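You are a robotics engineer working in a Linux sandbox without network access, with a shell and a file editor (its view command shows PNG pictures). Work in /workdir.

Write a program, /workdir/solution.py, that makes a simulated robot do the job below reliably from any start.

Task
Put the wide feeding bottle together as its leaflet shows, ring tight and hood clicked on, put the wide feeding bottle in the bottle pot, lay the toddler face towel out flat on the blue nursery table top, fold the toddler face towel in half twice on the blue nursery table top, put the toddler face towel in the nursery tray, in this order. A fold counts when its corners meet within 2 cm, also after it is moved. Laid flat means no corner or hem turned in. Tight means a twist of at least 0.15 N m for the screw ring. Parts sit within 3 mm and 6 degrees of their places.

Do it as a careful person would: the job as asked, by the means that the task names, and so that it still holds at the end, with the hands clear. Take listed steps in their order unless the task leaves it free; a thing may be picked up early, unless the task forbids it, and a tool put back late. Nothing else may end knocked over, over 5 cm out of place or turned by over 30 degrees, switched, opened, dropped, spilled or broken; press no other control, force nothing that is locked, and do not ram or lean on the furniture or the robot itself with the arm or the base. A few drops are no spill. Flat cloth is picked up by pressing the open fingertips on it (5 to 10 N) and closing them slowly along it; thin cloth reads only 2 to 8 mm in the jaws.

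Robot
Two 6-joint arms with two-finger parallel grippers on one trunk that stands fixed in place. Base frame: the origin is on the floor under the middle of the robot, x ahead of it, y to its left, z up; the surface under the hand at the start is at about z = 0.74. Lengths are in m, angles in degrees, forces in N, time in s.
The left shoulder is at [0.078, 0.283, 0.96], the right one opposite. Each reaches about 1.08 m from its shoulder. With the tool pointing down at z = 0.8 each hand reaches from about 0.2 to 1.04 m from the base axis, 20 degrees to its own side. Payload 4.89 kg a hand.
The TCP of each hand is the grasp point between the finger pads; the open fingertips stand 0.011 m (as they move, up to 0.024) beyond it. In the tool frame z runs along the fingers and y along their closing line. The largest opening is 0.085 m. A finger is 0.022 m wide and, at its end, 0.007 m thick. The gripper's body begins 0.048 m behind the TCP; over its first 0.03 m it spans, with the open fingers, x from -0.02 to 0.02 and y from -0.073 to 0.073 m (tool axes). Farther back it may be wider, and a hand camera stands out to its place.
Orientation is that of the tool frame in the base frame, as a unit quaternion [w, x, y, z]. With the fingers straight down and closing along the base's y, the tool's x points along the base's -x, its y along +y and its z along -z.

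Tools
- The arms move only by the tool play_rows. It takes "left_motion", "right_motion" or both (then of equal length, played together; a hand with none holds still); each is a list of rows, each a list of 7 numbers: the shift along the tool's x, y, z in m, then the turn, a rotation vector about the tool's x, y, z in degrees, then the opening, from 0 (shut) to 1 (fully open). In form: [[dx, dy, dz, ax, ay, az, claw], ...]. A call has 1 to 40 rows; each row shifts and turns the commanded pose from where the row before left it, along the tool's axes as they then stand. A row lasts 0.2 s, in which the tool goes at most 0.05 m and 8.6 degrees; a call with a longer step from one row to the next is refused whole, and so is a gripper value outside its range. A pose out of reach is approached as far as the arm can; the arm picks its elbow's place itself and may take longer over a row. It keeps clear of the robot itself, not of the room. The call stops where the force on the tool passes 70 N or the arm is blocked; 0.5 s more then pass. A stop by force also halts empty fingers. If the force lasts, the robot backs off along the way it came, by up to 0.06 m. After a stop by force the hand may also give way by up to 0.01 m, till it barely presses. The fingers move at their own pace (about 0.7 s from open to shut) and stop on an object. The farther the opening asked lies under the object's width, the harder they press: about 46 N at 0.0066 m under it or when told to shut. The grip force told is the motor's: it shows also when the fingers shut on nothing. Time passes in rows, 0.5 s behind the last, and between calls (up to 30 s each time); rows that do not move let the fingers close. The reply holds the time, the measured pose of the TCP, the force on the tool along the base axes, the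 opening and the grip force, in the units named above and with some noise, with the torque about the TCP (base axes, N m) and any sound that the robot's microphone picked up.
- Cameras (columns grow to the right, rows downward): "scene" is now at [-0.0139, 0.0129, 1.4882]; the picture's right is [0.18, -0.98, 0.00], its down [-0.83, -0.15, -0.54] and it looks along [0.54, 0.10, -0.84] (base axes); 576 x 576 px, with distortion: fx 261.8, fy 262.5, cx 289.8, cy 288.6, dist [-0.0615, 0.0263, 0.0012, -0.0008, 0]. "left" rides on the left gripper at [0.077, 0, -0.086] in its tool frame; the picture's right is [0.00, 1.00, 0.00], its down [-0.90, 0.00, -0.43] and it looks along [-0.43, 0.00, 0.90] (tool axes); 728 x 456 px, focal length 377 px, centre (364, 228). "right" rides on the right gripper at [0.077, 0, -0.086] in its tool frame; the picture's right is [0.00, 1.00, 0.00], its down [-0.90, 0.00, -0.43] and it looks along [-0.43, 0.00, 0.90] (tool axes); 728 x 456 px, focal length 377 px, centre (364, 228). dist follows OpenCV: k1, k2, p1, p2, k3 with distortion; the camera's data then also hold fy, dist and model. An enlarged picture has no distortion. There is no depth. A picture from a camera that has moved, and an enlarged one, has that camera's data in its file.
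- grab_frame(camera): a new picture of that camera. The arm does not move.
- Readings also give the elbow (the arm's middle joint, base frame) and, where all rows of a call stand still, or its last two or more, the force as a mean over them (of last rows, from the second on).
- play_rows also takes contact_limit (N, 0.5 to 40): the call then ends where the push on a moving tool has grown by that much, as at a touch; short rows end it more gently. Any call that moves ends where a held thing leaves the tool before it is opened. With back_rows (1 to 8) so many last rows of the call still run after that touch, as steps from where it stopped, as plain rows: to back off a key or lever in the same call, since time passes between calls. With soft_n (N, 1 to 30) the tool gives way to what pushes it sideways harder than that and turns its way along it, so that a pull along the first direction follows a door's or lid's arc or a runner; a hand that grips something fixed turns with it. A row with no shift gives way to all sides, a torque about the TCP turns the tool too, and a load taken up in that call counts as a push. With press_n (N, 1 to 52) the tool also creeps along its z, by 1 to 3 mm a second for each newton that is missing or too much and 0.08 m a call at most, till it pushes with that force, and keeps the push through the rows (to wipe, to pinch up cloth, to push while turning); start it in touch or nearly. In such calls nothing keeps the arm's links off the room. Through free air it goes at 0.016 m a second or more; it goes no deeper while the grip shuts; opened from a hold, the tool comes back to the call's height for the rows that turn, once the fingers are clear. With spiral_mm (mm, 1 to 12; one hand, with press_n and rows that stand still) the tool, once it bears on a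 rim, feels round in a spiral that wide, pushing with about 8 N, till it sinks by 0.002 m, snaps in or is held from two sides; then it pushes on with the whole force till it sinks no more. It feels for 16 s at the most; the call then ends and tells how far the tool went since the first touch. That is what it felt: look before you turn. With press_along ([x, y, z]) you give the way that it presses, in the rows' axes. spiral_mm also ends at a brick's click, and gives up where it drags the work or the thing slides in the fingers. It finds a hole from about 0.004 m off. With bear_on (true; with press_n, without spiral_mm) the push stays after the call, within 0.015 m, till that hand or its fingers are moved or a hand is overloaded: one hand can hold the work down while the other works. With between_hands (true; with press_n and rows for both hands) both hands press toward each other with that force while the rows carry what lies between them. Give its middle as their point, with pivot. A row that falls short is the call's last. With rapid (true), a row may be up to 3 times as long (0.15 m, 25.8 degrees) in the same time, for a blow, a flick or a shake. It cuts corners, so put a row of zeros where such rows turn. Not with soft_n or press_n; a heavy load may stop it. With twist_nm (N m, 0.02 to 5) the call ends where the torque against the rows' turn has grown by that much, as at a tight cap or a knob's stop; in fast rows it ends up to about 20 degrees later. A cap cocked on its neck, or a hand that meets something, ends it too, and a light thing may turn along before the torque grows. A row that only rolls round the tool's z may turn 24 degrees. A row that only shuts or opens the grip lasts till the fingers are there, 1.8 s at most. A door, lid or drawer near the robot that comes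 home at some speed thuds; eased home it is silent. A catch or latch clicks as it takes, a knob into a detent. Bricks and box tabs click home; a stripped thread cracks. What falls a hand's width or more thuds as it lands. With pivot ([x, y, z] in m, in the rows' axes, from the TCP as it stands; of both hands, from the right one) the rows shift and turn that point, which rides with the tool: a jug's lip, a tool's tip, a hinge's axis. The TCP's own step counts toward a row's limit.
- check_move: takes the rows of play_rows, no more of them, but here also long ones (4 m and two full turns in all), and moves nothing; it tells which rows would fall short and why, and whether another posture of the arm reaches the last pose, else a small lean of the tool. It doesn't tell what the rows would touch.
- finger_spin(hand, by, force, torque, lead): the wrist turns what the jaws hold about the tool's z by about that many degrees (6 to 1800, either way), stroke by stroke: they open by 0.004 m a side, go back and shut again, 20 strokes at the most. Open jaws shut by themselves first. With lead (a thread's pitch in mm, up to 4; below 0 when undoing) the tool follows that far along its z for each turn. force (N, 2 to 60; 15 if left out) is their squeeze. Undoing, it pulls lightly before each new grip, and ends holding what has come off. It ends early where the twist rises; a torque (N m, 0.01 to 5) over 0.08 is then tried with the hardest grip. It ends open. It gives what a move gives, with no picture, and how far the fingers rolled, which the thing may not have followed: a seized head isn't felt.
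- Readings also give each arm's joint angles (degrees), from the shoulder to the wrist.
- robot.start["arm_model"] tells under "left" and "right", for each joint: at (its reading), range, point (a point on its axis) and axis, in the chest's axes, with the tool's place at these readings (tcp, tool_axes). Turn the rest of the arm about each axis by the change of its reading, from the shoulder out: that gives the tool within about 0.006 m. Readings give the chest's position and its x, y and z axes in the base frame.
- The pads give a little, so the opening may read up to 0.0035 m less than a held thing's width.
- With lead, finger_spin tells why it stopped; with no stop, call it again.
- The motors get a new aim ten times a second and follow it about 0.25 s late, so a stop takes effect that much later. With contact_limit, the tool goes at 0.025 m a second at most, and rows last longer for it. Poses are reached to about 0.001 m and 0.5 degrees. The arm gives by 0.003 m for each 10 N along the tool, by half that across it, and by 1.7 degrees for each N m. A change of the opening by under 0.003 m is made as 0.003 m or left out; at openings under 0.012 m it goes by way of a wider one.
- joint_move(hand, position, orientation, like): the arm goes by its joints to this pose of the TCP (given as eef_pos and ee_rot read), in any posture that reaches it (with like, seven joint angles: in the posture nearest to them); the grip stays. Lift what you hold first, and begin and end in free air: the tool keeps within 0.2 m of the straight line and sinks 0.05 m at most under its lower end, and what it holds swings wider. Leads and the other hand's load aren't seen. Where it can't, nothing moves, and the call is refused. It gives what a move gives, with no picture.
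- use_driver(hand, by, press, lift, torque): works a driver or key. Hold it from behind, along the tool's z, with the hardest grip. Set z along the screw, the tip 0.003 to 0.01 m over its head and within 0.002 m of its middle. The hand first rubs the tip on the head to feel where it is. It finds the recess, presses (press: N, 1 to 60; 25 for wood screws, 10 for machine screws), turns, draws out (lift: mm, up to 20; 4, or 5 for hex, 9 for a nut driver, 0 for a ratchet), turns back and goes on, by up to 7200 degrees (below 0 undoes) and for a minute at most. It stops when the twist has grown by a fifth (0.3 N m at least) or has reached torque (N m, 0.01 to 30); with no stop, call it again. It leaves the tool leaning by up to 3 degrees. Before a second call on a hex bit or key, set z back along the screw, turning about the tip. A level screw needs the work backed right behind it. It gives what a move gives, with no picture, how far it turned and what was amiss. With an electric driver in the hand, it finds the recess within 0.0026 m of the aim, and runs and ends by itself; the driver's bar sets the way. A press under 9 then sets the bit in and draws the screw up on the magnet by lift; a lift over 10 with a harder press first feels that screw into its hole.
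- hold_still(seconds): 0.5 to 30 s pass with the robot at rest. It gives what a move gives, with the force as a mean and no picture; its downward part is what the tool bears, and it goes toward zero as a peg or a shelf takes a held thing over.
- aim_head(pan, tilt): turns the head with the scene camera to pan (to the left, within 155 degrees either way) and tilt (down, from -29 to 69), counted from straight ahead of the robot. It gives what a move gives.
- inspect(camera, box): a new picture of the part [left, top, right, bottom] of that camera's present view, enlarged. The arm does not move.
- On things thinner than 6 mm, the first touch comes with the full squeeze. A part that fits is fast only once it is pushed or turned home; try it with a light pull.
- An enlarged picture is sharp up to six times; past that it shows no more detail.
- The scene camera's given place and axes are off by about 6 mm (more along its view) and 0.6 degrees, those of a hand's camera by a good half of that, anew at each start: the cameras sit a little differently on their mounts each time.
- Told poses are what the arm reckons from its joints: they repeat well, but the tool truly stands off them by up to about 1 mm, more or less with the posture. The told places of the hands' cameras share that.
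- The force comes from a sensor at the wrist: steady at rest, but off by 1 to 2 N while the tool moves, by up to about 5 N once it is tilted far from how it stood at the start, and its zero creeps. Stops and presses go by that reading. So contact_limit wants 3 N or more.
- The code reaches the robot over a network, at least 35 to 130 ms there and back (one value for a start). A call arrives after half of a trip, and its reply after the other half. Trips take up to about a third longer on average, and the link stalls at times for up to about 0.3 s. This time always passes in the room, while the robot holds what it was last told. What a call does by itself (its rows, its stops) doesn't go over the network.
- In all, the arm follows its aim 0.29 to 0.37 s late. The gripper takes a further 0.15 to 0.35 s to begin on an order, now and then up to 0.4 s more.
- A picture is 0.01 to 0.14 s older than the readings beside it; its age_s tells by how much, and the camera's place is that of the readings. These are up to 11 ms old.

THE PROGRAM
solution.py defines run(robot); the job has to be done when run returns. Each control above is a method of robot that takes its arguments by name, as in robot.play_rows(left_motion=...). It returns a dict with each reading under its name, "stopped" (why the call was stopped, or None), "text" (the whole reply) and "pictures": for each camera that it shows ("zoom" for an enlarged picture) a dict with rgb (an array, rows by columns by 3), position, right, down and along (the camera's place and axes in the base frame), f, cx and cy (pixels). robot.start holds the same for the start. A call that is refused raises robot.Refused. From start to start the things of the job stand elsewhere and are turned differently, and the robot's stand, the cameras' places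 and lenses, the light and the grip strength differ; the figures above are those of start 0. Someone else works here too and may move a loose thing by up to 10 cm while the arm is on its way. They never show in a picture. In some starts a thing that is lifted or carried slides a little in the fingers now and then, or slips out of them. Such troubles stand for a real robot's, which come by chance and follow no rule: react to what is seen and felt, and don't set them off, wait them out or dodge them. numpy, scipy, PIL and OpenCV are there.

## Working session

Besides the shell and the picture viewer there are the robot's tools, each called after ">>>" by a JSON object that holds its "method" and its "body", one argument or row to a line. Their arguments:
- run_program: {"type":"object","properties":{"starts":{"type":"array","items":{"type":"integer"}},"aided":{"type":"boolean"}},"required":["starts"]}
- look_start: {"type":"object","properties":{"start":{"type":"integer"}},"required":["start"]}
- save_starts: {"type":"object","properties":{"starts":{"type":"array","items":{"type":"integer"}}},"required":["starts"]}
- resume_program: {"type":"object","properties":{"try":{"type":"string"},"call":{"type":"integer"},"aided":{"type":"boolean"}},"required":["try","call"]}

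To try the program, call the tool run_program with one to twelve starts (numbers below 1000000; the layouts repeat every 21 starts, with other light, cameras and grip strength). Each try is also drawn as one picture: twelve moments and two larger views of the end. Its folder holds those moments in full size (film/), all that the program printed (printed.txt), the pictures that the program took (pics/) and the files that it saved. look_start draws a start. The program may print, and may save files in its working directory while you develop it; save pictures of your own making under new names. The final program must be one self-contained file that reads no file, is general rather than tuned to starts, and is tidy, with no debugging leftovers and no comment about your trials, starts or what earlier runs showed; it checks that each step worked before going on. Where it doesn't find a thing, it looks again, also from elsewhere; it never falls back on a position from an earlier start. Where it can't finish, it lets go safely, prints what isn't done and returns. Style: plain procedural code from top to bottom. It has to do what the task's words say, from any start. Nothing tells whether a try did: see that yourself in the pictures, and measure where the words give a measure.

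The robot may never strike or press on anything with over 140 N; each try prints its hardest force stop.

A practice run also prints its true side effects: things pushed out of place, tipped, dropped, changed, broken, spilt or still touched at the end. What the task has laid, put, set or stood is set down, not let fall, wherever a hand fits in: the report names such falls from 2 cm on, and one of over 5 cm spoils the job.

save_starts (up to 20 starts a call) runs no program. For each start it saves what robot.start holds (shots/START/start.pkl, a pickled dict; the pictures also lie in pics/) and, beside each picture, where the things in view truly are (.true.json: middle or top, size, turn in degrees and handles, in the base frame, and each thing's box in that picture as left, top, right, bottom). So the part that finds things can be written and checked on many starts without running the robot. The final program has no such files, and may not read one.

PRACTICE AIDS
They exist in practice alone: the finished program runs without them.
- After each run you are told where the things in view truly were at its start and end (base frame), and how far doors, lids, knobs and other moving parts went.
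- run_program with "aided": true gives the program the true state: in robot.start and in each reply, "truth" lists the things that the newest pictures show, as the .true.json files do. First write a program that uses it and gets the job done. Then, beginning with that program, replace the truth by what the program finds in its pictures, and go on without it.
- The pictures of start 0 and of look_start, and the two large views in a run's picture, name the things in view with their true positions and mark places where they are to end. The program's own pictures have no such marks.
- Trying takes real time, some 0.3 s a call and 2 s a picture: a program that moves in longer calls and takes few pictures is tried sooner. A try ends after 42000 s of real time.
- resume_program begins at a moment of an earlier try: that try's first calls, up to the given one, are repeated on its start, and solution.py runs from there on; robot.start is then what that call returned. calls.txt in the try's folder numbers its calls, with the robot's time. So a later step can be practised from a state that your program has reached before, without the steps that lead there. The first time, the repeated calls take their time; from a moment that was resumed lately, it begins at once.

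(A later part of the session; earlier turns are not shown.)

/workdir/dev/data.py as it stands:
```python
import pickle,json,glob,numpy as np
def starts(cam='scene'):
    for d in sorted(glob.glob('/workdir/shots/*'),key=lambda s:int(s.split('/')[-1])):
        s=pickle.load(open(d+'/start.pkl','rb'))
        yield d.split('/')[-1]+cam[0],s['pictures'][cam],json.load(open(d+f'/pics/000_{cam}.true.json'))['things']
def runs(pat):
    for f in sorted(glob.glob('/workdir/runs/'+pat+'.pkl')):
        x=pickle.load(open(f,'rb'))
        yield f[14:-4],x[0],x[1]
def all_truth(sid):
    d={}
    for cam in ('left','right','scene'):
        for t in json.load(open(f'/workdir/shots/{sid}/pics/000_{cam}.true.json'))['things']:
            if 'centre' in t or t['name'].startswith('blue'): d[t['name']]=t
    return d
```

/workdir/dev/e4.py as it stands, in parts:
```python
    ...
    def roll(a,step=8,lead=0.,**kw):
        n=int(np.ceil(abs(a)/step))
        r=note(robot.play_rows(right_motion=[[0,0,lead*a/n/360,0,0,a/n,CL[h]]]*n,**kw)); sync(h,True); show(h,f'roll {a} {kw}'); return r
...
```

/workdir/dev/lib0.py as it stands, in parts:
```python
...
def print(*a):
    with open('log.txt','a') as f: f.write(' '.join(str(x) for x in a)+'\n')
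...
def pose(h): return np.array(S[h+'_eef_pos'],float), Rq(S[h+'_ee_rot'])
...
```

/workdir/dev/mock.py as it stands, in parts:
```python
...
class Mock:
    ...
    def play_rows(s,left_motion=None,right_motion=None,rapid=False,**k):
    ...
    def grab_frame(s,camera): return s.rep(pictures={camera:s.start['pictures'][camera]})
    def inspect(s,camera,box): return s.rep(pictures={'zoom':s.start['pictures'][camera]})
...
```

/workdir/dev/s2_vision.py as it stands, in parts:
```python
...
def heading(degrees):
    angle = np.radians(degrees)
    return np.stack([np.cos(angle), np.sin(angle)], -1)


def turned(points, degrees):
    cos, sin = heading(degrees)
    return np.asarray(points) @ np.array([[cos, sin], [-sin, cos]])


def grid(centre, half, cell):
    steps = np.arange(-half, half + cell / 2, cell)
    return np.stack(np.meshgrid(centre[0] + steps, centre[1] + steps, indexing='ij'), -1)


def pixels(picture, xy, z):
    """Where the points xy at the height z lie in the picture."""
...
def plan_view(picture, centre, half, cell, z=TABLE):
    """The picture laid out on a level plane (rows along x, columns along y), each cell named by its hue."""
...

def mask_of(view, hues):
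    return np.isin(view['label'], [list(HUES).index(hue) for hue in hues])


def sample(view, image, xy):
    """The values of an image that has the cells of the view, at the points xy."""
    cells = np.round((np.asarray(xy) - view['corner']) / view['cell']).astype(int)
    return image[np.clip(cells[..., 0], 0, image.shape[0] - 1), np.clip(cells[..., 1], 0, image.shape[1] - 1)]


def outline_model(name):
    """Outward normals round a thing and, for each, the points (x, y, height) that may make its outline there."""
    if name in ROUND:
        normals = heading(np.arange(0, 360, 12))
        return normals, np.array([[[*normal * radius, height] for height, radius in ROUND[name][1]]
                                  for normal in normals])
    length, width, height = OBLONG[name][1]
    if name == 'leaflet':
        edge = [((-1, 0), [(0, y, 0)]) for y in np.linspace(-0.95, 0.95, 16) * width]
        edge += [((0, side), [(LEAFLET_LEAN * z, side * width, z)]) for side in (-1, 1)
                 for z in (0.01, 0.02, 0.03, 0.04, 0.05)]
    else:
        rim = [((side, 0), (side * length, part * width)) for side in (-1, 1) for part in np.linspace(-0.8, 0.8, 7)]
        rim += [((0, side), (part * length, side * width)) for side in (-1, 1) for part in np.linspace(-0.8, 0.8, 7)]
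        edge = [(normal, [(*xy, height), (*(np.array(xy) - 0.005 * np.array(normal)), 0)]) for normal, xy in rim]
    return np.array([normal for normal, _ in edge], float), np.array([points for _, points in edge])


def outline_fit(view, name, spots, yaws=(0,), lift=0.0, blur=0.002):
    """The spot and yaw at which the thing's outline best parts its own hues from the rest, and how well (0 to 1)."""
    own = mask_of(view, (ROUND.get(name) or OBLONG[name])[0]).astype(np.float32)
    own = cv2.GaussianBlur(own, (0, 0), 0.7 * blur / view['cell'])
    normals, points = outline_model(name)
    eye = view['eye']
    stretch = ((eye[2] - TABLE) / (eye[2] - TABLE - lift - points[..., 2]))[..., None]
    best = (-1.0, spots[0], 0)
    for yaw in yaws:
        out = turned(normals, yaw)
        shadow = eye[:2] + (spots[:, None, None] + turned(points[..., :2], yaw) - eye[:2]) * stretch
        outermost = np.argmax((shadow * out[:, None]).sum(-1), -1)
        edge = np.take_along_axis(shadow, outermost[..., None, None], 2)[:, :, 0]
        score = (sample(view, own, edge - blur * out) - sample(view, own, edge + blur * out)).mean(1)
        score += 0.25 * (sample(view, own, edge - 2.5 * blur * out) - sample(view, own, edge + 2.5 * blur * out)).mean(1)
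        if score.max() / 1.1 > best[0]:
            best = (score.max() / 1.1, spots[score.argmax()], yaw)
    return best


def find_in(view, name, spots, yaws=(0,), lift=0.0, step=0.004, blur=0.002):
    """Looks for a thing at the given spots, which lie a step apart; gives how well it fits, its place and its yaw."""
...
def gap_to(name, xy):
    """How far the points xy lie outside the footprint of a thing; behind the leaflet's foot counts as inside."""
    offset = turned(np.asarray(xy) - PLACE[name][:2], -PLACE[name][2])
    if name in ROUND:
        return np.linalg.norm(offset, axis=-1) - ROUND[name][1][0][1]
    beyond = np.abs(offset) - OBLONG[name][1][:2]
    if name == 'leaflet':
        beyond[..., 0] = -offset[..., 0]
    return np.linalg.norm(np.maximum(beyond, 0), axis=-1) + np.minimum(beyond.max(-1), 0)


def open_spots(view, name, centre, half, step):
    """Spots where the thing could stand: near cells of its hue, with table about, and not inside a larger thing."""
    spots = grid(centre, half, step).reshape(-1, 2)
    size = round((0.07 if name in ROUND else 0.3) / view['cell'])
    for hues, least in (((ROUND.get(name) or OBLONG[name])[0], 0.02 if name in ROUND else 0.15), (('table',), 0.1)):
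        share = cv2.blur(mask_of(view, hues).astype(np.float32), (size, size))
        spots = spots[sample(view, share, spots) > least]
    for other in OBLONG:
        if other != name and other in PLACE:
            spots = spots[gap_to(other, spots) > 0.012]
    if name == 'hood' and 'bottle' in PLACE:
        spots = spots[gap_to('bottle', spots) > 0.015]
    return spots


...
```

```bash
cd /workdir && cat > dev/s1_head.py <<'E'
"""Assembles the feeding bottle and stands it in its pot, then spreads the towel, folds it twice and trays it."""
import cv2
import numpy as np
from scipy.spatial.transform import Rotation

TABLE = 0.74
HANDS = ('left', 'right')
SIDE = {'left': 1, 'right': -1}
ARM_BASE = {'left': np.array([0.06, 0.42]), 'right': np.array([0.06, -0.42])}
FULLY_OPEN = 0.085
FINGERS_DOWN = np.diag([-1.0, 1.0, -1.0])
TRAVEL = 0.925
AHEAD = np.array([0.65, 0.0])

# Hues as (log red/green, log blue/green), counted from the hue of the table top.
HUES = {'table': (0, 0), 'white': (0.21, -0.17), 'beige': (0.27, -0.32), 'yellow': (0.40, -0.78),
        'green': (-0.38, -0.50), 'blue': (-0.33, 0.31), 'pink': (0.75, 0.10), 'purple': (0.42, 0.42)}
# How much each hue speaks for a thing.
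LOOKS = {'bottle': {'beige': 1, 'white': 0.7}, 'sleeve': {'green': 1}, 'vent': {'blue': 1}, 'teat': {'yellow': 1},
         'ring': {'pink': 1}, 'hood': {'white': 1}, 'pot': {'purple': 1}, 'tray': {'white': 1, 'beige': 1},
         'basket': {'green': 1, 'yellow': 1}, 'leaflet': {'white': 1, 'beige': 1, 'green': 1, 'pink': 1}}
# Round things by their profile of (height, radius); oblong things by half length, half width and height.
ROUND = {
    'bottle': [(0, 0.028), (0.011, 0.028), (0.078, 0.025), (0.105, 0.018)],
    'sleeve': [(0, 0.0285), (0.032, 0.029)],
    'vent': [(0, 0.0135), (0.013, 0.018), (0.016, 0.018), (0.021, 0.009)],
    'teat': [(0, 0.016), (0.003, 0.017), (0.036, 0.005), (0.040, 0.003)],
    'ring': [(0, 0.0245), (0.010, 0.025), (0.022, 0.0225)],
    'hood': [(0, 0.024), (0.022, 0.025), (0.052, 0.0125)],
    'pot': [(0, 0.036), (0.060, 0.040)],
}
OBLONG = {'leaflet': (0.0, 0.210, 0.265), 'tray': (0.110, 0.105, 0.035), 'basket': (0.125, 0.110, 0.045)}
LEAFLET_LEAN = 0.5

# For each part, in the leaflet's order: the height of the grasp point over its foot, the gap to come with, the gap
# that centres it, what the jaws read when they hold it, and the height of its foot on the standing bottle.
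PARTS = {
    'bottle': {'hold': 0.110, 'wide': 0.060, 'snug': 0.033, 'reads': (0.031, 0.041)},
    'sleeve': {'hold': 0.024, 'wide': 0.078, 'snug': 0.054, 'reads': (0.015, 0.046), 'seat': 0.011},
    'vent': {'hold': 0.032, 'wide': 0.056, 'snug': 0.033, 'reads': (0.031, 0.039), 'seat': 0.0925},
    'teat': {'hold': 0.034, 'wide': 0.050, 'snug': 0.020, 'reads': (0.008, 0.026), 'seat': 0.110},
    'ring': {'hold': 0.022, 'wide': 0.070, 'snug': 0.046, 'reads': (0.044, 0.053), 'seat': 0.100},
    'hood': {'hold': 0.034, 'wide': 0.070, 'snug': 0.046, 'reads': (0.044, 0.053), 'seat': 0.107},
}

READING = {}    # the newest readings
AIM = {}        # for each hand, what it was last told: x, y, z, yaw, tilt, lean and the gap of the jaws
PLACE = {}      # for each thing that stands on the table: x, y and yaw
SCENE = {}      # the head camera's last picture and its offset, and the extent of the table top
HELD = {}       # for each hand that holds a part: its name and the height of the grasp point over its foot
MOUNTED = []    # the parts that are on the bottle


class GiveUp(Exception):
    """A step could not be done."""


E
python3 - <<'E'
s=open('/workdir/dev/s2_vision.py').read()
s=s.replace("""def mask_of(view, hues):
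    return np.isin(view['label'], [list(HUES).index(hue) for hue in hues])
""","""def mask_of(view, weights):
    return np.float32([weights.get(hue, 0) for hue in HUES] + [0])[view['label']]
""")
s=s.replace("for height, radius in ROUND[name][1]]\n                                  for normal in normals])","for height, radius in ROUND[name]]\n                                  for normal in normals])")
s=s.replace("length, width, height = OBLONG[name][1]","length, width, height = OBLONG[name]")
s=s.replace("""    own = mask_of(view, (ROUND.get(name) or OBLONG[name])[0]).astype(np.float32)
    own = cv2.GaussianBlur(own, (0, 0), 0.7 * blur / view['cell'])""","""    own = cv2.GaussianBlur(mask_of(view, LOOKS[name]), (0, 0), 0.7 * blur / view['cell'])""")
s=s.replace("- ROUND[name][1][0][1]","- max(radius for _, radius in ROUND[name])").replace("OBLONG[name][1][:2]","OBLONG[name][:2]")
s=s[:s.index('def open_spots')]+'''def height_of(name):
    return max(height for height, _ in ROUND[name]) if name in ROUND else OBLONG[name][2]


def inside_table(xy):
    """How far the points xy lie inside the edge of the table top."""
    return sample(SCENE['table'], SCENE['table']['depth'], xy)


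def trace_table(view):
    top = cv2.morphologyEx(mask_of(view, {'table': 1}).astype(np.uint8), cv2.MORPH_OPEN, np.ones((9, 9), np.uint8))
    outlines = cv2.findContours(top, cv2.RETR_EXTERNAL, cv2.CHAIN_APPROX_SIMPLE)[0]
    if not outlines:
        raise GiveUp('the table top is not in view')
    whole = cv2.fillConvexPoly(np.zeros_like(top), cv2.convexHull(max(outlines, key=cv2.contourArea)), 1)
    SCENE['table'] = dict(view, depth=cv2.distanceTransform(whole, cv2.DIST_L2, 5) * view['cell'])


def find_anywhere(view, name):
    """Looks for a thing wherever it could stand: near its hues, on the table and not inside a larger thing."""
    half = view['cell'] * (len(view['label']) - 1) / 2
    step = 0.005 if name in ROUND else 0.012
    spots = grid(view['corner'] + half, half, step).reshape(-1, 2)
    size = round((0.07 if name in ROUND else 0.3) / view['cell'])
    for weights, least in ((LOOKS[name], 0.02 if name in ROUND else 0.15), ({'table': 1}, 0.1)):
        spots = spots[sample(view, cv2.blur(mask_of(view, weights), (size, size)), spots) > least]
    spots = spots[inside_table(spots) > 0.012]
    for other in [*OBLONG, 'bottle'][:4 if name == 'hood' else 3]:
        if other != name and other in PLACE:
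            spots = spots[gap_to(other, spots) > 0.012]
    if name in ROUND:
        return find_in(view, name, spots, step=step, blur=1.5 * view['cell'])
    yaws = np.arange(-24, 25, 6) if name == 'leaflet' else np.arange(-90, 90, 9)
    return find_in(view, name, spots, yaws, step=step, blur=0.004)


def find_near(view, name, xy, within=0.012, lift=0.0):
    return find_in(view, name, grid(xy, within, 0.003).reshape(-1, 2), lift=lift, step=0.003, blur=0.0015)[:2]


'''
open('/workdir/dev/s2_vision.py','w').write(s)
E
cat > dev/s3_move.py <<'E'
# ---------------------------------------------------------------- moving

def tool_axes(pose):
    return Rotation.from_euler('ZYX', pose[3:6], degrees=True).as_matrix() @ FINGERS_DOWN


def tcp(hand):
    return np.array(READING[hand + '_eef_pos'], float)


def jaws(hand):
    return READING[hand + '_opening']


def measured_pose(hand, like):
    """The pose that the hand reads, with the whole turns of the yaw and the gap taken from a like pose."""
    axes = Rotation.from_quat(np.roll(READING[hand + '_ee_rot'], -1)).as_matrix()
    yaw, tilt, lean = Rotation.from_matrix(axes @ FINGERS_DOWN).as_euler('ZYX', degrees=True)
    return np.array([*tcp(hand), like[3] + (yaw - like[3] + 180) % 360 - 180, tilt, lean, like[6]])


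def reach(hand, xy):
    return np.linalg.norm(np.asarray(xy)[..., :2] - ARM_BASE[hand], axis=-1)


def to(xy=None, z=None, yaw=None, gap=None, tilt=0.0, step=0.048, turn=8.2):
    """The end of one leg of a hand's way; what is left out stays as it is. Step and turn are the most for a row."""
    x, y, tilt, lean = (None,) * 4 if xy is None else (xy[0], xy[1], tilt, 0.0)
    return {'pose': np.array([x, y, z, yaw, tilt, lean, gap], float), 'step': step, 'turn': turn}


def ways_for(legs):
    """The poses, row by row, of the hands that the legs name; within a leg the hands keep time with each other."""
    ways = {hand: [AIM[hand]] for hand in HANDS if any(hand in leg for leg in legs)}
    for leg in legs:
        changes, count = {}, 1
        for hand, way in ways.items():
            end = leg.get(hand, to())
            change = changes[hand] = np.nan_to_num(end['pose'] - way[-1])
            count = max(count, np.linalg.norm(change[:3]) / end['step'], np.abs(change[3:6]).sum() / end['turn'])
        count = int(np.ceil(count - 1e-6))
        for hand, way in ways.items():
            start = way[-1]
            way += [start + changes[hand] * np.r_[[row / count] * 6, 1] for row in range(1, count + 1)]
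    return ways


def row_between(before, after):
    axes = tool_axes(before)
    shift = axes.T @ (after[:3] - before[:3])
    turn = Rotation.from_matrix(axes.T @ tool_axes(after)).as_rotvec(degrees=True)
    if abs(turn[2]) > 8.5 and np.linalg.norm(shift) < 3e-4:
        shift[:2] = turn[:2] = 0
    return np.round([*shift, *turn, np.clip(after[6] / FULLY_OPEN, 0, 1)], 7).tolist()


def keep_track(hand, way, stopped, press):
    """Works out where the commanded pose stands after a call, since the next rows count from there."""
    way = np.array(way)
    if stopped:
        fine = np.stack([np.interp(np.arange(0, len(way) - 0.99, 0.02), range(len(way)), part) for part in way.T], 1)
        misses = np.linalg.norm(fine[:, :3] - tcp(hand), axis=1)
        misses += np.abs((fine[:, 3] - measured_pose(hand, way[0])[3] + 180) % 360 - 180) * 0.001
        AIM[hand] = fine[misses.argmin()]
        AIM[hand][6] = way[max(1, int(np.ceil(misses.argmin() * 0.02)))][6]
    else:
        AIM[hand] = way[-1]
    now = measured_pose(hand, AIM[hand])
    astray = np.linalg.norm(now[:3] - AIM[hand][:3]) > 0.0025 or np.abs(now[3:6] - AIM[hand][3:6]).max() > 1.2
    moved = np.ptp(way[:, :3], axis=0).max() > 0
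    if press:
        AIM[hand][2] = now[2] - 0.00044 * press
    elif stopped and ('measured' in stopped or astray):
        AIM[hand] = now
    elif moved and astray and np.linalg.norm(READING[hand + '_contact_force']) < 4:
        AIM[hand] = now


def play(robot, legs, **options):
    """Plays legs, each a dict of ends by hand. Gives the reason if the robot stopped early."""
    ways = ways_for(legs)
    for first in range(0, len(next(iter(ways.values()))) - 1, 40):
        pieces = {hand: way[first:first + 41] for hand, way in ways.items()}
        rows = {hand + '_motion': [row_between(*pair) for pair in zip(piece, piece[1:])]
                for hand, piece in pieces.items()}
        READING.update(robot.play_rows(**rows, **options))
        if READING['stopped']:
            break
    for hand, piece in pieces.items():
        keep_track(hand, piece, READING['stopped'], options.get('press_n'))
    return READING['stopped']


def go(robot, hand, *ends, **options):
    return play(robot, [{hand: end} for end in ends], **options)


def line_up(robot, hand, xy, z=None):
    """Takes out what the hand's reading is still off from a place."""
    for _ in range(2):
        off = np.r_[xy, tcp(hand)[2] if z is None else z] - tcp(hand)
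        if np.linalg.norm(off) > 0.0008:
            go(robot, hand, to(AIM[hand][:2] + off[:2], AIM[hand][2] + off[2]), to())


def rest_of(hand):
    return to((0.45, 0.52 * SIDE[hand]), 1.06, 0, step=0.1, turn=18)


def park(robot, hands=HANDS):
    """Takes empty hands up and aside, out of the other's way and of the head camera's view."""
    hands = [hand for hand in hands if np.linalg.norm(AIM[hand][:3] - rest_of(hand)['pose'][:3]) > 0.02]
    low = {hand: to(z=TRAVEL) for hand in hands if AIM[hand][2] < TRAVEL - 0.005}
    if low:
        play(robot, [low])
    if hands:
        play(robot, [{hand: rest_of(hand) for hand in hands}], rapid=True)


def travel(robot, hand, xy, yaw, gap=None, z=TRAVEL):
    """Brings a hand over a place, high enough to clear everything on the table."""
    park(robot, [other for other in HANDS if other != hand])
    rise = [to(z=z)] if AIM[hand][2] < z - 0.005 else []
    if hand in HELD:
        return go(robot, hand, *rise, to(xy, z, yaw), to())
    return go(robot, hand, *rise, to(), to(xy, z, yaw, gap, step=0.09, turn=20), to(), rapid=True)


# ---------------------------------------------------------------- looking

def hand_view(robot, hand, centre=None, half=0.22):
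    picture = robot.grab_frame(camera=hand)['pictures'][hand]
    return plan_view(picture, tcp(hand)[:2] if centre is None else centre, half, 0.001)


def corrected(picture):
    return dict(picture, position=picture['position'] + np.r_[SCENE['offset'], 0])


def enlarged(robot, centre, half):
    """The head camera's enlarged picture of a square on the table."""
    picture = corrected(SCENE['picture'])
    at = pixels(picture, grid(centre, half, 2 * half).reshape(-1, 2), TABLE)
    side = min(np.ptp(at, axis=0).max(), len(picture['rgb']) - 2)
    low = np.clip((at.min(0) + at.max(0) - side) / 2, 0, len(picture['rgb']) - 1 - side)
    box = [int(value) for value in (*low, *(low + side))]
    return corrected(robot.inspect(camera='scene', box=box)['pictures']['zoom'])


def loose_things():
    return [name for name in ROUND if name not in MOUNTED and name not in [held[0] for held in HELD.values()]]


def survey(robot):
    """Finds the table and the things on it with the head camera."""
    park(robot)
    SCENE['picture'] = robot.grab_frame(camera='scene')['pictures']['scene']
    view = plan_view(corrected(SCENE['picture']), AHEAD, 0.8, 0.002)
    trace_table(view)
    for name in OBLONG:
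        PLACE.pop(name, None)
        fit, xy, yaw = find_anywhere(view, name)
        if fit > 0.35:
            PLACE[name] = np.r_[xy, yaw]
    between = [PLACE[name][:2] for name in ('tray', 'basket') if name in PLACE]
    middle = np.mean(between, 0) - 0.04 if len(between) == 2 else AHEAD
    close = plan_view(enlarged(robot, middle, 0.36), middle, 0.5, 0.0015)
    for name in loose_things():
        fit, xy, _ = find_anywhere(close, name)
        if fit < 0.5:
            fit, xy, _ = max((fit, xy, 0), find_anywhere(view, name), key=lambda found: found[0])
        if fit > 0.4:
            PLACE[name] = np.r_[xy, 0]


def glance(robot, hand, wanted):
    """Brings the places of the loose things that a hand's camera sees up to date; tells if the wanted one is there."""
    view = hand_view(robot, hand)
    seen = {}
    for name in loose_things():
        fit, xy = find_near(view, name, PLACE[name][:2], 0.033) if name in PLACE else (0, None)
        if fit < 0.55:
            fit, xy, _ = find_anywhere(view, name)
            fit -= 0.1
        if fit >= 0.55:
            seen[name] = xy
    shifts = [xy - PLACE[name][:2] for name, xy in seen.items() if name in PLACE]
    shifts = [shift for shift in shifts if np.linalg.norm(shift) < 0.04]
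    if shifts and not SCENE['offset'].any():
        SCENE['offset'] = np.median(shifts, 0) + 1e-9
        SCENE['table']['corner'] = SCENE['table']['corner'] + SCENE['offset']
        for place in PLACE.values():
            place[:2] += SCENE['offset']
    PLACE.update({name: np.r_[xy, 0] for name, xy in seen.items()})
    return wanted in seen


def search(robot, name):
    """Looks for a thing with the head camera, and then from above with each hand."""
    PLACE.pop(name, None)
    if not HELD:
        survey(robot)
    back = PLACE['leaflet'][0] - 0.12 if 'leaflet' in PLACE else 0.55
    for x, y in ((back, 0.0), (back - 0.22, 0.0), (back - 0.05, 0.25), (back - 0.22, 0.25), (back - 0.22, -0.28),
                 (back, -0.28)):
        if name in PLACE:
            return
        hand = min(HELD or HANDS, key=lambda one: reach(one, (x, y)))
        if reach(hand, (x, y)) < 0.84:
            travel(robot, hand, (x, y), 0, FULLY_OPEN, 0.99)
            glance(robot, hand, name)
    if name not in PLACE:
        raise GiveUp(f'the {name} is not to be seen')


E
cat > dev/s4_bottle.py <<'E'
# ---------------------------------------------------------------- the bottle

def room_at(xy, z, yaw, gap, but=()):
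    """The least distance between a hand that points down and the things on the table."""
    discs = [((0, side * across), radius, over) for side in (-1, 1) for across, radius, over in
             ((gap / 2 + 0.004, 0.012, -0.022), (gap / 2 + 0.016, 0.017, 0.012), (0.053, 0.022, 0.043))]
    discs += [((0, 0), 0.045, 0.07), ((-0.077, 0), 0.04, 0.055)]
    room = 1.0
    for offset, radius, over in discs:
        centre, height = xy + turned(offset, yaw), z + over - TABLE
        for name in PLACE:
            if name not in but and height < height_of(name) + (0.03 if name == 'basket' else 0.004):
                room = min(room, gap_to(name, centre) - radius + (LEAFLET_LEAN * height if name == 'leaflet' else 0))
    return room


def grip_yaws(hand, name):
    """Two yaws at right angles between which the hand can roll round a part; the second is None without the room."""
    yaws = np.arange(-120, 121, 15)
    part = PARTS[name]
    rooms = np.array([room_at(PLACE[name][:2], TABLE + part['hold'], yaw, part['wide'], [name]) for yaw in yaws])
    sweeps = np.array([rooms[first:first + 7].min() for first in range(len(yaws) - 6)])
    best = np.argmax(np.minimum(sweeps, 0.012) - 2e-5 * np.abs(yaws[:-6] + 45))
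    if sweeps[best] > 0.004 and hand == 'right':
        return sorted((yaws[best], yaws[best + 6]), key=lambda yaw: abs(yaw - AIM[hand][3]))
    return yaws[np.argmax(np.minimum(rooms, 0.015) - 2e-5 * np.abs(yaws))], None


def free_spot(name, hand, near):
    """A place on the table, in reach of this hand and the right one, with room all round for the hand."""
    spots = grid(AHEAD, 0.6, 0.01).reshape(-1, 2)
    spots = spots[(inside_table(spots) > 0.07) & (np.maximum(reach(hand, spots), reach('right', spots)) < 0.8)
                  & (reach('right', spots) > 0.36)]
    if len(spots) == 0:
        raise GiveUp('no part of the table top is in reach')
    room = np.zeros(len(spots))
    for other in PLACE:
        if other != name:
            tall = other == 'bottle' or name == 'bottle' and other in PARTS
            room = np.minimum(room, gap_to(other, spots) - (0.135 if tall else 0.085))
    return spots[np.argmax(room - 0.02 * np.linalg.norm(spots - near, axis=1))]


def holds(hand):
    least, most = PARTS[HELD[hand][0]]['reads']
    return least < jaws(hand) < most


def lose(robot, hand):
    """Forgets a part that is no longer properly in the jaws."""
    PLACE.pop(HELD.pop(hand)[0], None)
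    go(robot, hand, to(gap=0.06))


def release(robot, hand, gap):
    HELD.pop(hand, None)
    go(robot, hand, to(gap=gap), to(z=AIM[hand][2] + 0.03, step=0.015), to(z=max(TRAVEL, AIM[hand][2] + 0.03)))


def carry(robot, hand, xy, yaw, over):
    """Takes the held part to a place, its foot at least that high over the table. Tells if it is still held."""
    start = AIM[hand][:2]
    way = start + np.linspace(0, 1, 30)[:, None] * (xy - start)
    passed = [height_of(name) + 0.012 for name in PLACE if name != 'leaflet' and gap_to(name, way).min() < 0.11]
    z = TABLE + HELD[hand][1] + max([over] + passed)
    park(robot, [other for other in HANDS if other != hand])
    rise = [to(z=min(z, AIM[hand][2] + 0.015), step=0.008), to(z=z, step=0.035)] if AIM[hand][2] < z else []
    stopped = go(robot, hand, *rise, to(xy, z, yaw, step=0.04), to())
    if stopped and holds(hand):
        stopped = go(robot, hand, to(z=z), to(xy, z, yaw), to())
    if stopped or not holds(hand):
        lose(robot, hand)
    return hand in HELD


def set_down(robot, hand):
    """Stands the held part on a free spot of the table."""
    name, hold = HELD[hand]
    spot = free_spot(name, hand, AIM[hand][:2])
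    if carry(robot, hand, spot, 0, 0.03):
        go(robot, hand, to(z=TABLE + hold + 0.018))
        go(robot, hand, to(z=TABLE + hold - 0.002, step=0.004), contact_limit=4)
        PLACE[name] = np.r_[tcp(hand)[:2], 0]
        release(robot, hand, FULLY_OPEN if name == 'sleeve' else 0.07)


def close_on(robot, name, centred):
    """Finds a standing part and shuts a hand on it; with centred, from two sides in turn, which puts it on the
    hand's axis. Gives the hand and, if the part was centred, its place."""
    part = PARTS[name]
    hold = TABLE + part['hold'] + (0.004 if name == 'bottle' and 'teat' in MOUNTED else 0)
    for _ in range(6):
        if name not in PLACE:
            search(robot, name)
        expected = PLACE[name][:2].copy()
        hand = 'right' if reach('right', expected) < max(0.85, reach('left', expected)) else 'left'
        travel(robot, hand, expected, grip_yaws(hand, name)[0], part['wide'], TRAVEL + 0.02 * (name == 'bottle'))
        if not glance(robot, hand, name):
            del PLACE[name]
            continue
        xy = PLACE[name][:2]
        if np.linalg.norm(xy - expected) > 0.045:
            continue
        first, second = grip_yaws(hand, name)
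        go(robot, hand, to(xy, yaw=first), to(z=max(hold + 0.02, 0.825, TABLE + height_of(name) + 0.025)))
        if go(robot, hand, to(z=hold, step=0.005), contact_limit=6):
            continue
        if find_near(hand_view(robot, hand, xy, 0.3), name, xy, 0.003)[0] < 0.2:
            continue
        line_up(robot, hand, tcp(hand)[:2], hold)
        place = None
        if centred and second is not None:
            go(robot, hand, to(gap=part['snug']))
            before, across = tcp(hand)[:2], heading(first + 90)
            go(robot, hand, to(gap=part['wide']), to(yaw=second, turn=23), to(), to(gap=0))
            place = tcp(hand)[:2] + across * ((before - tcp(hand)[:2]) @ across)
        else:
            go(robot, hand, to(gap=0))
        HELD[hand] = (name, tcp(hand)[2] - TABLE)
        if holds(hand):
            del PLACE[name]
            return hand, place
        release(robot, hand, part['wide'])
    raise GiveUp(f'the {name} could not be gripped')


def fetch(robot, name):
    """Takes a part centred in the right hand, first moving it to where that can be done. Gives its place."""
    for _ in range(4):
        hand, place = close_on(robot, name, True)
        if place is not None:
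            return place
        set_down(robot, hand)
    raise GiveUp(f'there is no room to centre the {name}')


def centre_bottle(robot):
    """Finds the bottle's axis by the fingers, which also lines up what lies on its neck."""
    PLACE['bottle'] = np.r_[fetch(robot, 'bottle'), 0]
    SCENE['axis'] = PLACE['bottle'][:2].copy()
    release(robot, 'right', PARTS['bottle']['wide'])


def stand_bottle_clear(robot):
    """Moves the bottle to where the hand can get at each of the other parts without touching it."""
    if 'bottle' not in PLACE:
        search(robot, 'bottle')
    crowded = any(name not in PLACE or gap_to(name, PLACE['bottle'][:2]) < 0.125 for name in PARTS if name != 'bottle')
    if crowded or reach('right', PLACE['bottle']) > 0.8:
        set_down(robot, close_on(robot, 'bottle', False)[0])
    centre_bottle(robot)


def bring_over_bottle(robot, name, yaw):
    """Fetches a part and holds it just over the bottle, on its axis. Gives the hand's place for that, or None."""
    place = fetch(robot, name)
    off = turned(place - tcp('right')[:2], yaw - AIM['right'][3])
    if 'bottle' not in PLACE or np.linalg.norm(PLACE['bottle'][:2] - SCENE['axis']) > 0.012:
        set_down(robot, 'right')
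        centre_bottle(robot)
        return None
    target = SCENE['axis'] - off
    if not carry(robot, 'right', target, yaw, 0):
        return None
    if find_near(hand_view(robot, 'right'), 'bottle', SCENE['axis'], 0.003)[0] < 0.15:
        set_down(robot, 'right')
        search(robot, 'bottle')
        centre_bottle(robot)
        return None
    line_up(robot, 'right', target)
    return target


def over_seat(name):
    """How far the foot of the part in the right hand is over its seat."""
    return tcp('right')[2] - HELD['right'][1] - TABLE - PARTS[name]['seat']


def lower_to_seat(robot, name, target, clear, slack):
    """Lowers the held part by touch from that far over its seat; where it lands on a rim, it tries close by."""
    seat = TABLE + PARTS[name]['seat'] + HELD['right'][1]
    go(robot, 'right', to(z=seat + clear, step=0.02))
    tries = [np.zeros(2)] + [radius * heading(angle) for radius, angles in
                             ((0.0012, (0, 180, 90, 270)), (0.0022, (45, 225, 135, 315))) for angle in angles]
    for shift in tries:
        line_up(robot, 'right', target + shift)
        touched = go(robot, 'right', to(z=seat - 0.007, step=0.003), contact_limit=4)
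        if not touched or not holds('right'):
            return False
        if over_seat(name) < slack:
            return True
        go(robot, 'right', to(), to(), to(), press_n=10)
        if over_seat(name) < slack:
            return True
        go(robot, 'right', to(z=tcp('right')[2] + 0.004), to(), to())
    return False


def seen_on_bottle(robot, name):
    view = hand_view(robot, 'right')
    fit, xy = find_near(view, name, SCENE['axis'], 0.009, PARTS[name]['seat'])
    return fit > 0.35 and np.linalg.norm(xy - SCENE['axis']) < 0.009


def note_mounted(name):
    MOUNTED.append(name)
    LOOKS['bottle'].update(LOOKS[name])
    ROUND['bottle'] += [(height + PARTS[name]['seat'], radius) for height, radius in ROUND[name]]


def take_back(robot):
    """After a part did not go on: puts it down again, if it is still held, and finds the bottle's axis anew."""
    if 'right' in HELD:
        go(robot, 'right', to(z=TABLE + HELD['right'][1] + height_of('bottle') + 0.012, step=0.015))
        set_down(robot, 'right')
    centre_bottle(robot)


def mount_sleeve(robot):
    """The soft sleeve is held squashed, so the jaws let it round out as it passes the neck and then the body."""
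    for _ in range(4):
        if bring_over_bottle(robot, 'sleeve', 0) is None:
            continue
        hold = TABLE + HELD.pop('right')[1]
        go(robot, 'right', to(z=hold + 0.108, step=0.01))
        go(robot, 'right', to(gap=0.049), to(z=hold + 0.090, step=0.009), to(gap=0.057), to(z=0.81, step=0.011))
        release(robot, 'right', 0.07)
        for yaw in (90, 0, 45, None):
            if seen_on_bottle(robot, 'sleeve'):
                return note_mounted('sleeve')
            if yaw is None or glance(robot, 'right', 'sleeve') and gap_to('sleeve', SCENE['axis']) > 0.03:
                break
            go(robot, 'right', to(SCENE['axis'], yaw=yaw, gap=0.054), to(z=0.885))
            go(robot, 'right', to(z=0.81, step=0.005), contact_limit=8)
            release(robot, 'right', 0.07)
        PLACE.pop('sleeve', None)
        centre_bottle(robot)
    raise GiveUp('the sleeve did not slide down the bottle')


def mount_on_neck(robot, name):
    for _ in range(4):
        target = bring_over_bottle(robot, name, 0)
        if target is None:
            continue
        if lower_to_seat(robot, name, target, 0.018, 0.0045):
            release(robot, 'right', 0.055)
            if seen_on_bottle(robot, name):
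                return note_mounted(name)
        take_back(robot)
    raise GiveUp(f'the {name} did not go onto the bottle')


def start_ring(robot):
    """Puts the ring over the teat and turns it onto the thread until it lifts the bottle."""
    for _ in range(4):
        target = bring_over_bottle(robot, 'ring', 100)
        if target is None:
            continue
        for _ in range(3):
            if not lower_to_seat(robot, 'ring', target, 0.02, 0.006):
                break
            go(robot, 'right', to(yaw=-100, turn=20), press_n=8)
            foot = tcp('right')[2]
            before = find_near(hand_view(robot, 'right'), 'sleeve', SCENE['axis'], 0.006, 0.011)[1]
            go(robot, 'right', to(z=foot + 0.02, step=0.007), to())
            after = find_near(hand_view(robot, 'right'), 'sleeve', SCENE['axis'], 0.012, 0.031)[1]
            if holds('right') and np.linalg.norm(after - before) < 0.004:
                HELD['right'] = ('ring', foot - TABLE)
                del PLACE['bottle']
                return
            go(robot, 'right', to(yaw=100, turn=23))
        take_back(robot)
    raise GiveUp('the ring did not take the thread')


def tighten_ring(robot):
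    """The left hand takes the bottle's body from the side, in the air, and the right hand screws the ring home."""
    hold = HELD['right'][1]
    body, yaw, tilt = np.array([0.55, -0.05, 0.98]), -75, -80
    along = tool_axes([0, 0, 0, yaw, tilt, 0])[:, 2]
    near, far = body - 0.07 * along, body - 0.15 * along + [0, 0, 0.04]
    top = body[2] + hold - 0.062
    go(robot, 'right', to(z=top, step=0.035), to(body, step=0.04))
    if not holds('right'):
        raise GiveUp('the bottle slipped out of the hand')
    go(robot, 'left', to(far, far[2], yaw, FULLY_OPEN, tilt, step=0.08, turn=18), to(), rapid=True)
    go(robot, 'left', to(near, near[2], tilt=tilt), to(body, body[2], tilt=tilt, step=0.02), to(), to(gap=0))
    if not 0.044 < jaws('left') < 0.06:
        raise GiveUp('the left hand did not get hold of the bottle')
    tight = False
    for _ in range(8):
        go(robot, 'right', to(gap=0.062), to(yaw=130, turn=23), to(), to(gap=0))
        stopped = go(robot, 'right', to(z=AIM['right'][2] - 0.002, yaw=-110, turn=12), twist_nm=0.25)
        if stopped and holds('right'):
            tight = True
            break
    hold -= top - tcp('right')[2]
    HELD['right'] = ('ring', hold)
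    go(robot, 'left', to(gap=FULLY_OPEN), to(near, near[2], tilt=tilt, step=0.025), to(far, far[2], tilt=tilt))
    park(robot, ['left'])
    go(robot, 'right', to(SCENE['axis'], yaw=0), to(z=TABLE + hold + 0.02, step=0.04))
    go(robot, 'right', to(z=TABLE + hold - 0.015, step=0.004), contact_limit=4)
    SCENE['axis'] = tcp('right')[:2]
    PLACE['bottle'] = np.r_[SCENE['axis'], 0]
    release(robot, 'right', 0.07)
    if not tight:
        raise GiveUp('the ring did not come tight')
    PARTS['ring']['seat'] -= 0.006
    PARTS['bottle'].update(hold=0.118, wide=0.070, snug=0.046, reads=PARTS['ring']['reads'])
    if not seen_on_bottle(robot, 'ring'):
        raise GiveUp('the bottle does not stand where it was put')
    note_mounted('ring')


def mount_hood(robot):
    for _ in range(4):
        target = bring_over_bottle(robot, 'hood', 0)
        if target is None:
            continue
        if lower_to_seat(robot, 'hood', target, 0.02, 0.006):
            for force in (35, 45, 52):
                heard = READING['text']
                go(robot, 'right', *[to()] * 4, press_n=force)
                if any(sound in heard + READING['text'] for sound in ('snap', 'click')):
                    note_mounted('hood')
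                    HELD['right'] = ('hood', tcp('right')[2] - TABLE)
                    go(robot, 'right', to(z=tcp('right')[2] + 0.002))
                    del PLACE['bottle']
                    return
        take_back(robot)
    raise GiveUp('the hood did not click on')


def put_in_pot(robot):
    hold = HELD['right'][1]
    for _ in range(5):
        if 'pot' not in PLACE:
            search(robot, 'pot')
        pot = PLACE['pot'][:2]
        if not carry(robot, 'right', pot + (0.05, 0), 0, 0.075):
            raise GiveUp('the bottle slipped out of the hand')
        if not glance(robot, 'right', 'pot'):
            del PLACE['pot']
            continue
        pot = PLACE['pot'][:2]
        go(robot, 'right', to(pot, step=0.03), to())
        touched = go(robot, 'right', to(z=TABLE + hold - 0.008, step=0.005), contact_limit=4)
        view = hand_view(robot, 'right')
        if touched and tcp('right')[2] < TABLE + hold + 0.025 and find_near(view, 'pot', pot, 0.006)[0] > 0.25:
            return release(robot, 'right', 0.075)
    raise GiveUp('the bottle did not go into the pot')


def assemble_bottle(robot):
    stand_bottle_clear(robot)
    mount_sleeve(robot)
    centre_bottle(robot)
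    mount_on_neck(robot, 'vent')
    mount_on_neck(robot, 'teat')
    centre_bottle(robot)
    start_ring(robot)
    tighten_ring(robot)
    mount_hood(robot)


E
cat > dev/s9_run.py <<'E'
# ---------------------------------------------------------------- the job

def begin(robot):
    READING.update(robot.start)
    for hand in HANDS:
        AIM[hand] = measured_pose(hand, [0, 0, 0, 0, 0, 0, FULLY_OPEN])
    SCENE['offset'] = np.zeros(2)
    survey(robot)


def run(robot):
    begin(robot)
    assemble_bottle(robot)
    put_in_pot(robot)
    park(robot)
E
cat > dev/dbg.py <<'E'


# ================= development harness =================
import pickle as _pk, time as _tm, sys as _sys, traceback as _tb
from PIL import Image as _Im
_T0=_tm.time()
def log(*a):
    with open('log.txt','a') as f: f.write(' '.join(str(x) for x in a)+'\n')
def _where():
    f=_sys._getframe(2); out=[]
    while f:
        n=f.f_code.co_name
        if n not in ('go','play','run','call','_run','<module>','assemble_bottle','wrapped') and f.f_code.co_filename==_where.__code__.co_filename: out.append(f'{n}:{f.f_lineno}' if len(out)<1 else n)
        f=f.f_back
    return '<'.join(out[:3])
def _r(v,k=1000): return ','.join(f'{x*k:.1f}'.rstrip('0').rstrip('.') for x in np.ravel(v))
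_SHORT={'wide feeding bottle':'bottle','grip sleeve':'sleeve','air vent':'vent','amber teat':'teat','screw ring':'ring','teat hood':'hood','bottle pot':'pot'}
TRUTH={}
class _Spy:
    def __init__(s,robot): s.r=robot; s.start=robot.start; s.Refused=robot.Refused; s.n=0; s.old={}
    def __getattr__(s,name):
        def call(**k):
            w=_where(); r=getattr(s.r,name)(**k); s.n+=1
            if r.get('pictures') and name in ('grab_frame','inspect'):
                p=next(iter(r['pictures'].values())); f=f"{s.n:03d}_{k['camera'][0]}_"+'_'.join(x.split(':')[0] for x in w.split('<')[1:])
                _Im.fromarray(p['rgb']).save(f+'.jpg',quality=92); _pk.dump((p,r.get('truth'),{'AIM':dict(AIM),'PLACE':dict(PLACE),'offset':SCENE.get('offset'),'R':{a:b for a,b in READING.items() if a!='pictures'}}),open(f+'.pkl','wb'))
                new=[]
                for t in r.get('truth') or []:
                    if 'centre' in t: TRUTH[t['name']]=t
                    if t['name'] in _SHORT and 'centre' in t:
                        v=np.r_[t['centre'],t['tilt']/1000]; o=s.old.get(t['name'])
                        if o is None or np.abs(v-o).max()>0.0011: new.append(f"{_SHORT[t['name']]}({_r(v)})"); s.old[t['name']]=v
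                    if 'own_corners' in t:
                        v=np.array(t['own_corners']); o=s.old.get('towel')
                        if o is None or np.abs(v-o).max()>0.0021: new.append('towel '+' '.join(f'({_r(c)})' for c in v)+f" open {t['lies_open']}"); s.old['towel']=v
                log(f'#{s.n} PIC {f}',*new)
            elif 'time' in r:
                hs=[h for h in HANDS if k.get(h+'_motion')] or list(HANDS); o={a:b for a,b in k.items() if 'motion' not in a and a!='rapid'}
                ex=[l[:70] for l in r['text'].split('\n') if l.startswith('heard')]
                st=(r['stopped'] or '').split(';')[0].replace('stopped in ','').replace('the force on the tool changed by as much as was asked','touch')
                log(f"#{s.n} {r['time']:.0f}s {w}",*[f"{h[0].upper()}({_r(r[h+'_eef_pos'])}) o{r[h+'_opening']*1000:.1f} F({_r(r[h+'_contact_force'],1)})"+(f" T({_r(r[h+'_wrist_torque'],100)})" if o else '') for h in hs],o or '',st,*ex)
            return r
        return call
def _trace(name,fmt):
    inner=globals()[name]
    def wrapped(*a,**k):
        r=inner(*a,**k); t=fmt(r,*a,**k)
        if t: log('   ',name,t)
        return r
    globals()[name]=wrapped
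_trace('find_near',lambda r,v,n,xy,*a,**k: f'{n} {r[0]:.2f} d({_r(r[1]-xy)})' if _sys._getframe(2).f_code.co_name!='glance' else '')
_trace('glance',lambda r,ro,h,w: f'{w} {r} '+' '.join(f'{n}({_r(p[:2].round(3))})' for n,p in PLACE.items() if n in ROUND))
_trace('survey',lambda r,ro: ' '.join(f'{n}({_r(p[:2].round(3))})' for n,p in PLACE.items()))
_run=run
def run(robot):
    try: (globals().get('experiment') or _run)(_Spy(robot))
    except Exception: log(_tb.format_exc()); print(_tb.format_exc()[-300:])
    log('END wall',round(_tm.time()-_T0))
E
cat > /tmp/tv.py <<'E'
import sys,time; sys.path.insert(0,'/workdir/dev')
from data import *
exec(open('/workdir/dev/s1_head.py').read()+open('/workdir/dev/s2_vision.py').read())
N=dict(bottle='wide feeding bottle',sleeve='grip sleeve',vent='air vent',teat='amber teat',ring='screw ring',hood='teat hood',pot='bottle pot',tray='nursery tray',basket='small towel basket',leaflet='bottle leaflet')
for n,p,T in starts():
    d=all_truth(n[:-1]); t0=time.time(); PLACE.clear()
    v=plan_view(p,AHEAD,0.8,0.002); trace_table(v); out=[]; errs={}
    for k in list(OBLONG)+list(ROUND):
        s,xy,yaw=find_anywhere(v,k)
        if s>0.3: PLACE[k]=np.r_[xy,yaw]
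        if N[k] in d:
            c=np.array(d[N[k]]['centre'][:2])
            if k=='leaflet': c-=0.0965*heading(d[N[k]]['yaw']+90)
            errs[k]=(s,xy-c)
    m=np.median([e[1] for e in errs.values()],0)
    print(n,'%.1fs'%(time.time()-t0),' '.join(f"{k[:3]}{int(s*100)}:{np.linalg.norm(e-m)*1000:.0f}" for k,(s,e) in errs.items() if s<0.45 or np.linalg.norm(e-m)>0.012),end=' | ')
E
python3 /tmp/tv.py
```

```text
0s 1.1s  | 1s 1.2s tea39:6 | 2s 1.2s  | 3s 1.2s tea0:263 | 4s 1.2s  | 5s 1.2s  | 6s 1.2s  | 7s 1.1s  | 8s 1.2s  | 9s 1.1s  | 10s 1.2s  | 11s 1.2s  | 12s 1.2s  | 13s 1.2s bot44:1 | 14s 1.1s  | 15s 1.1s  | 16s 1.2s  | 17s 1.1s  | 18s 1.0s bot44:4 tea43:3 | 19s 1.1s bas49:16 tea39:4 | 20s 1.1s  | 21s 1.1s  | 22s 1.1s tea40:6 | 23s 1.2s  | 24s 1.1s tea0:260 | 25s 1.1s tea40:3 | 42s 1.1s  | 43s 1.2s  | 
```

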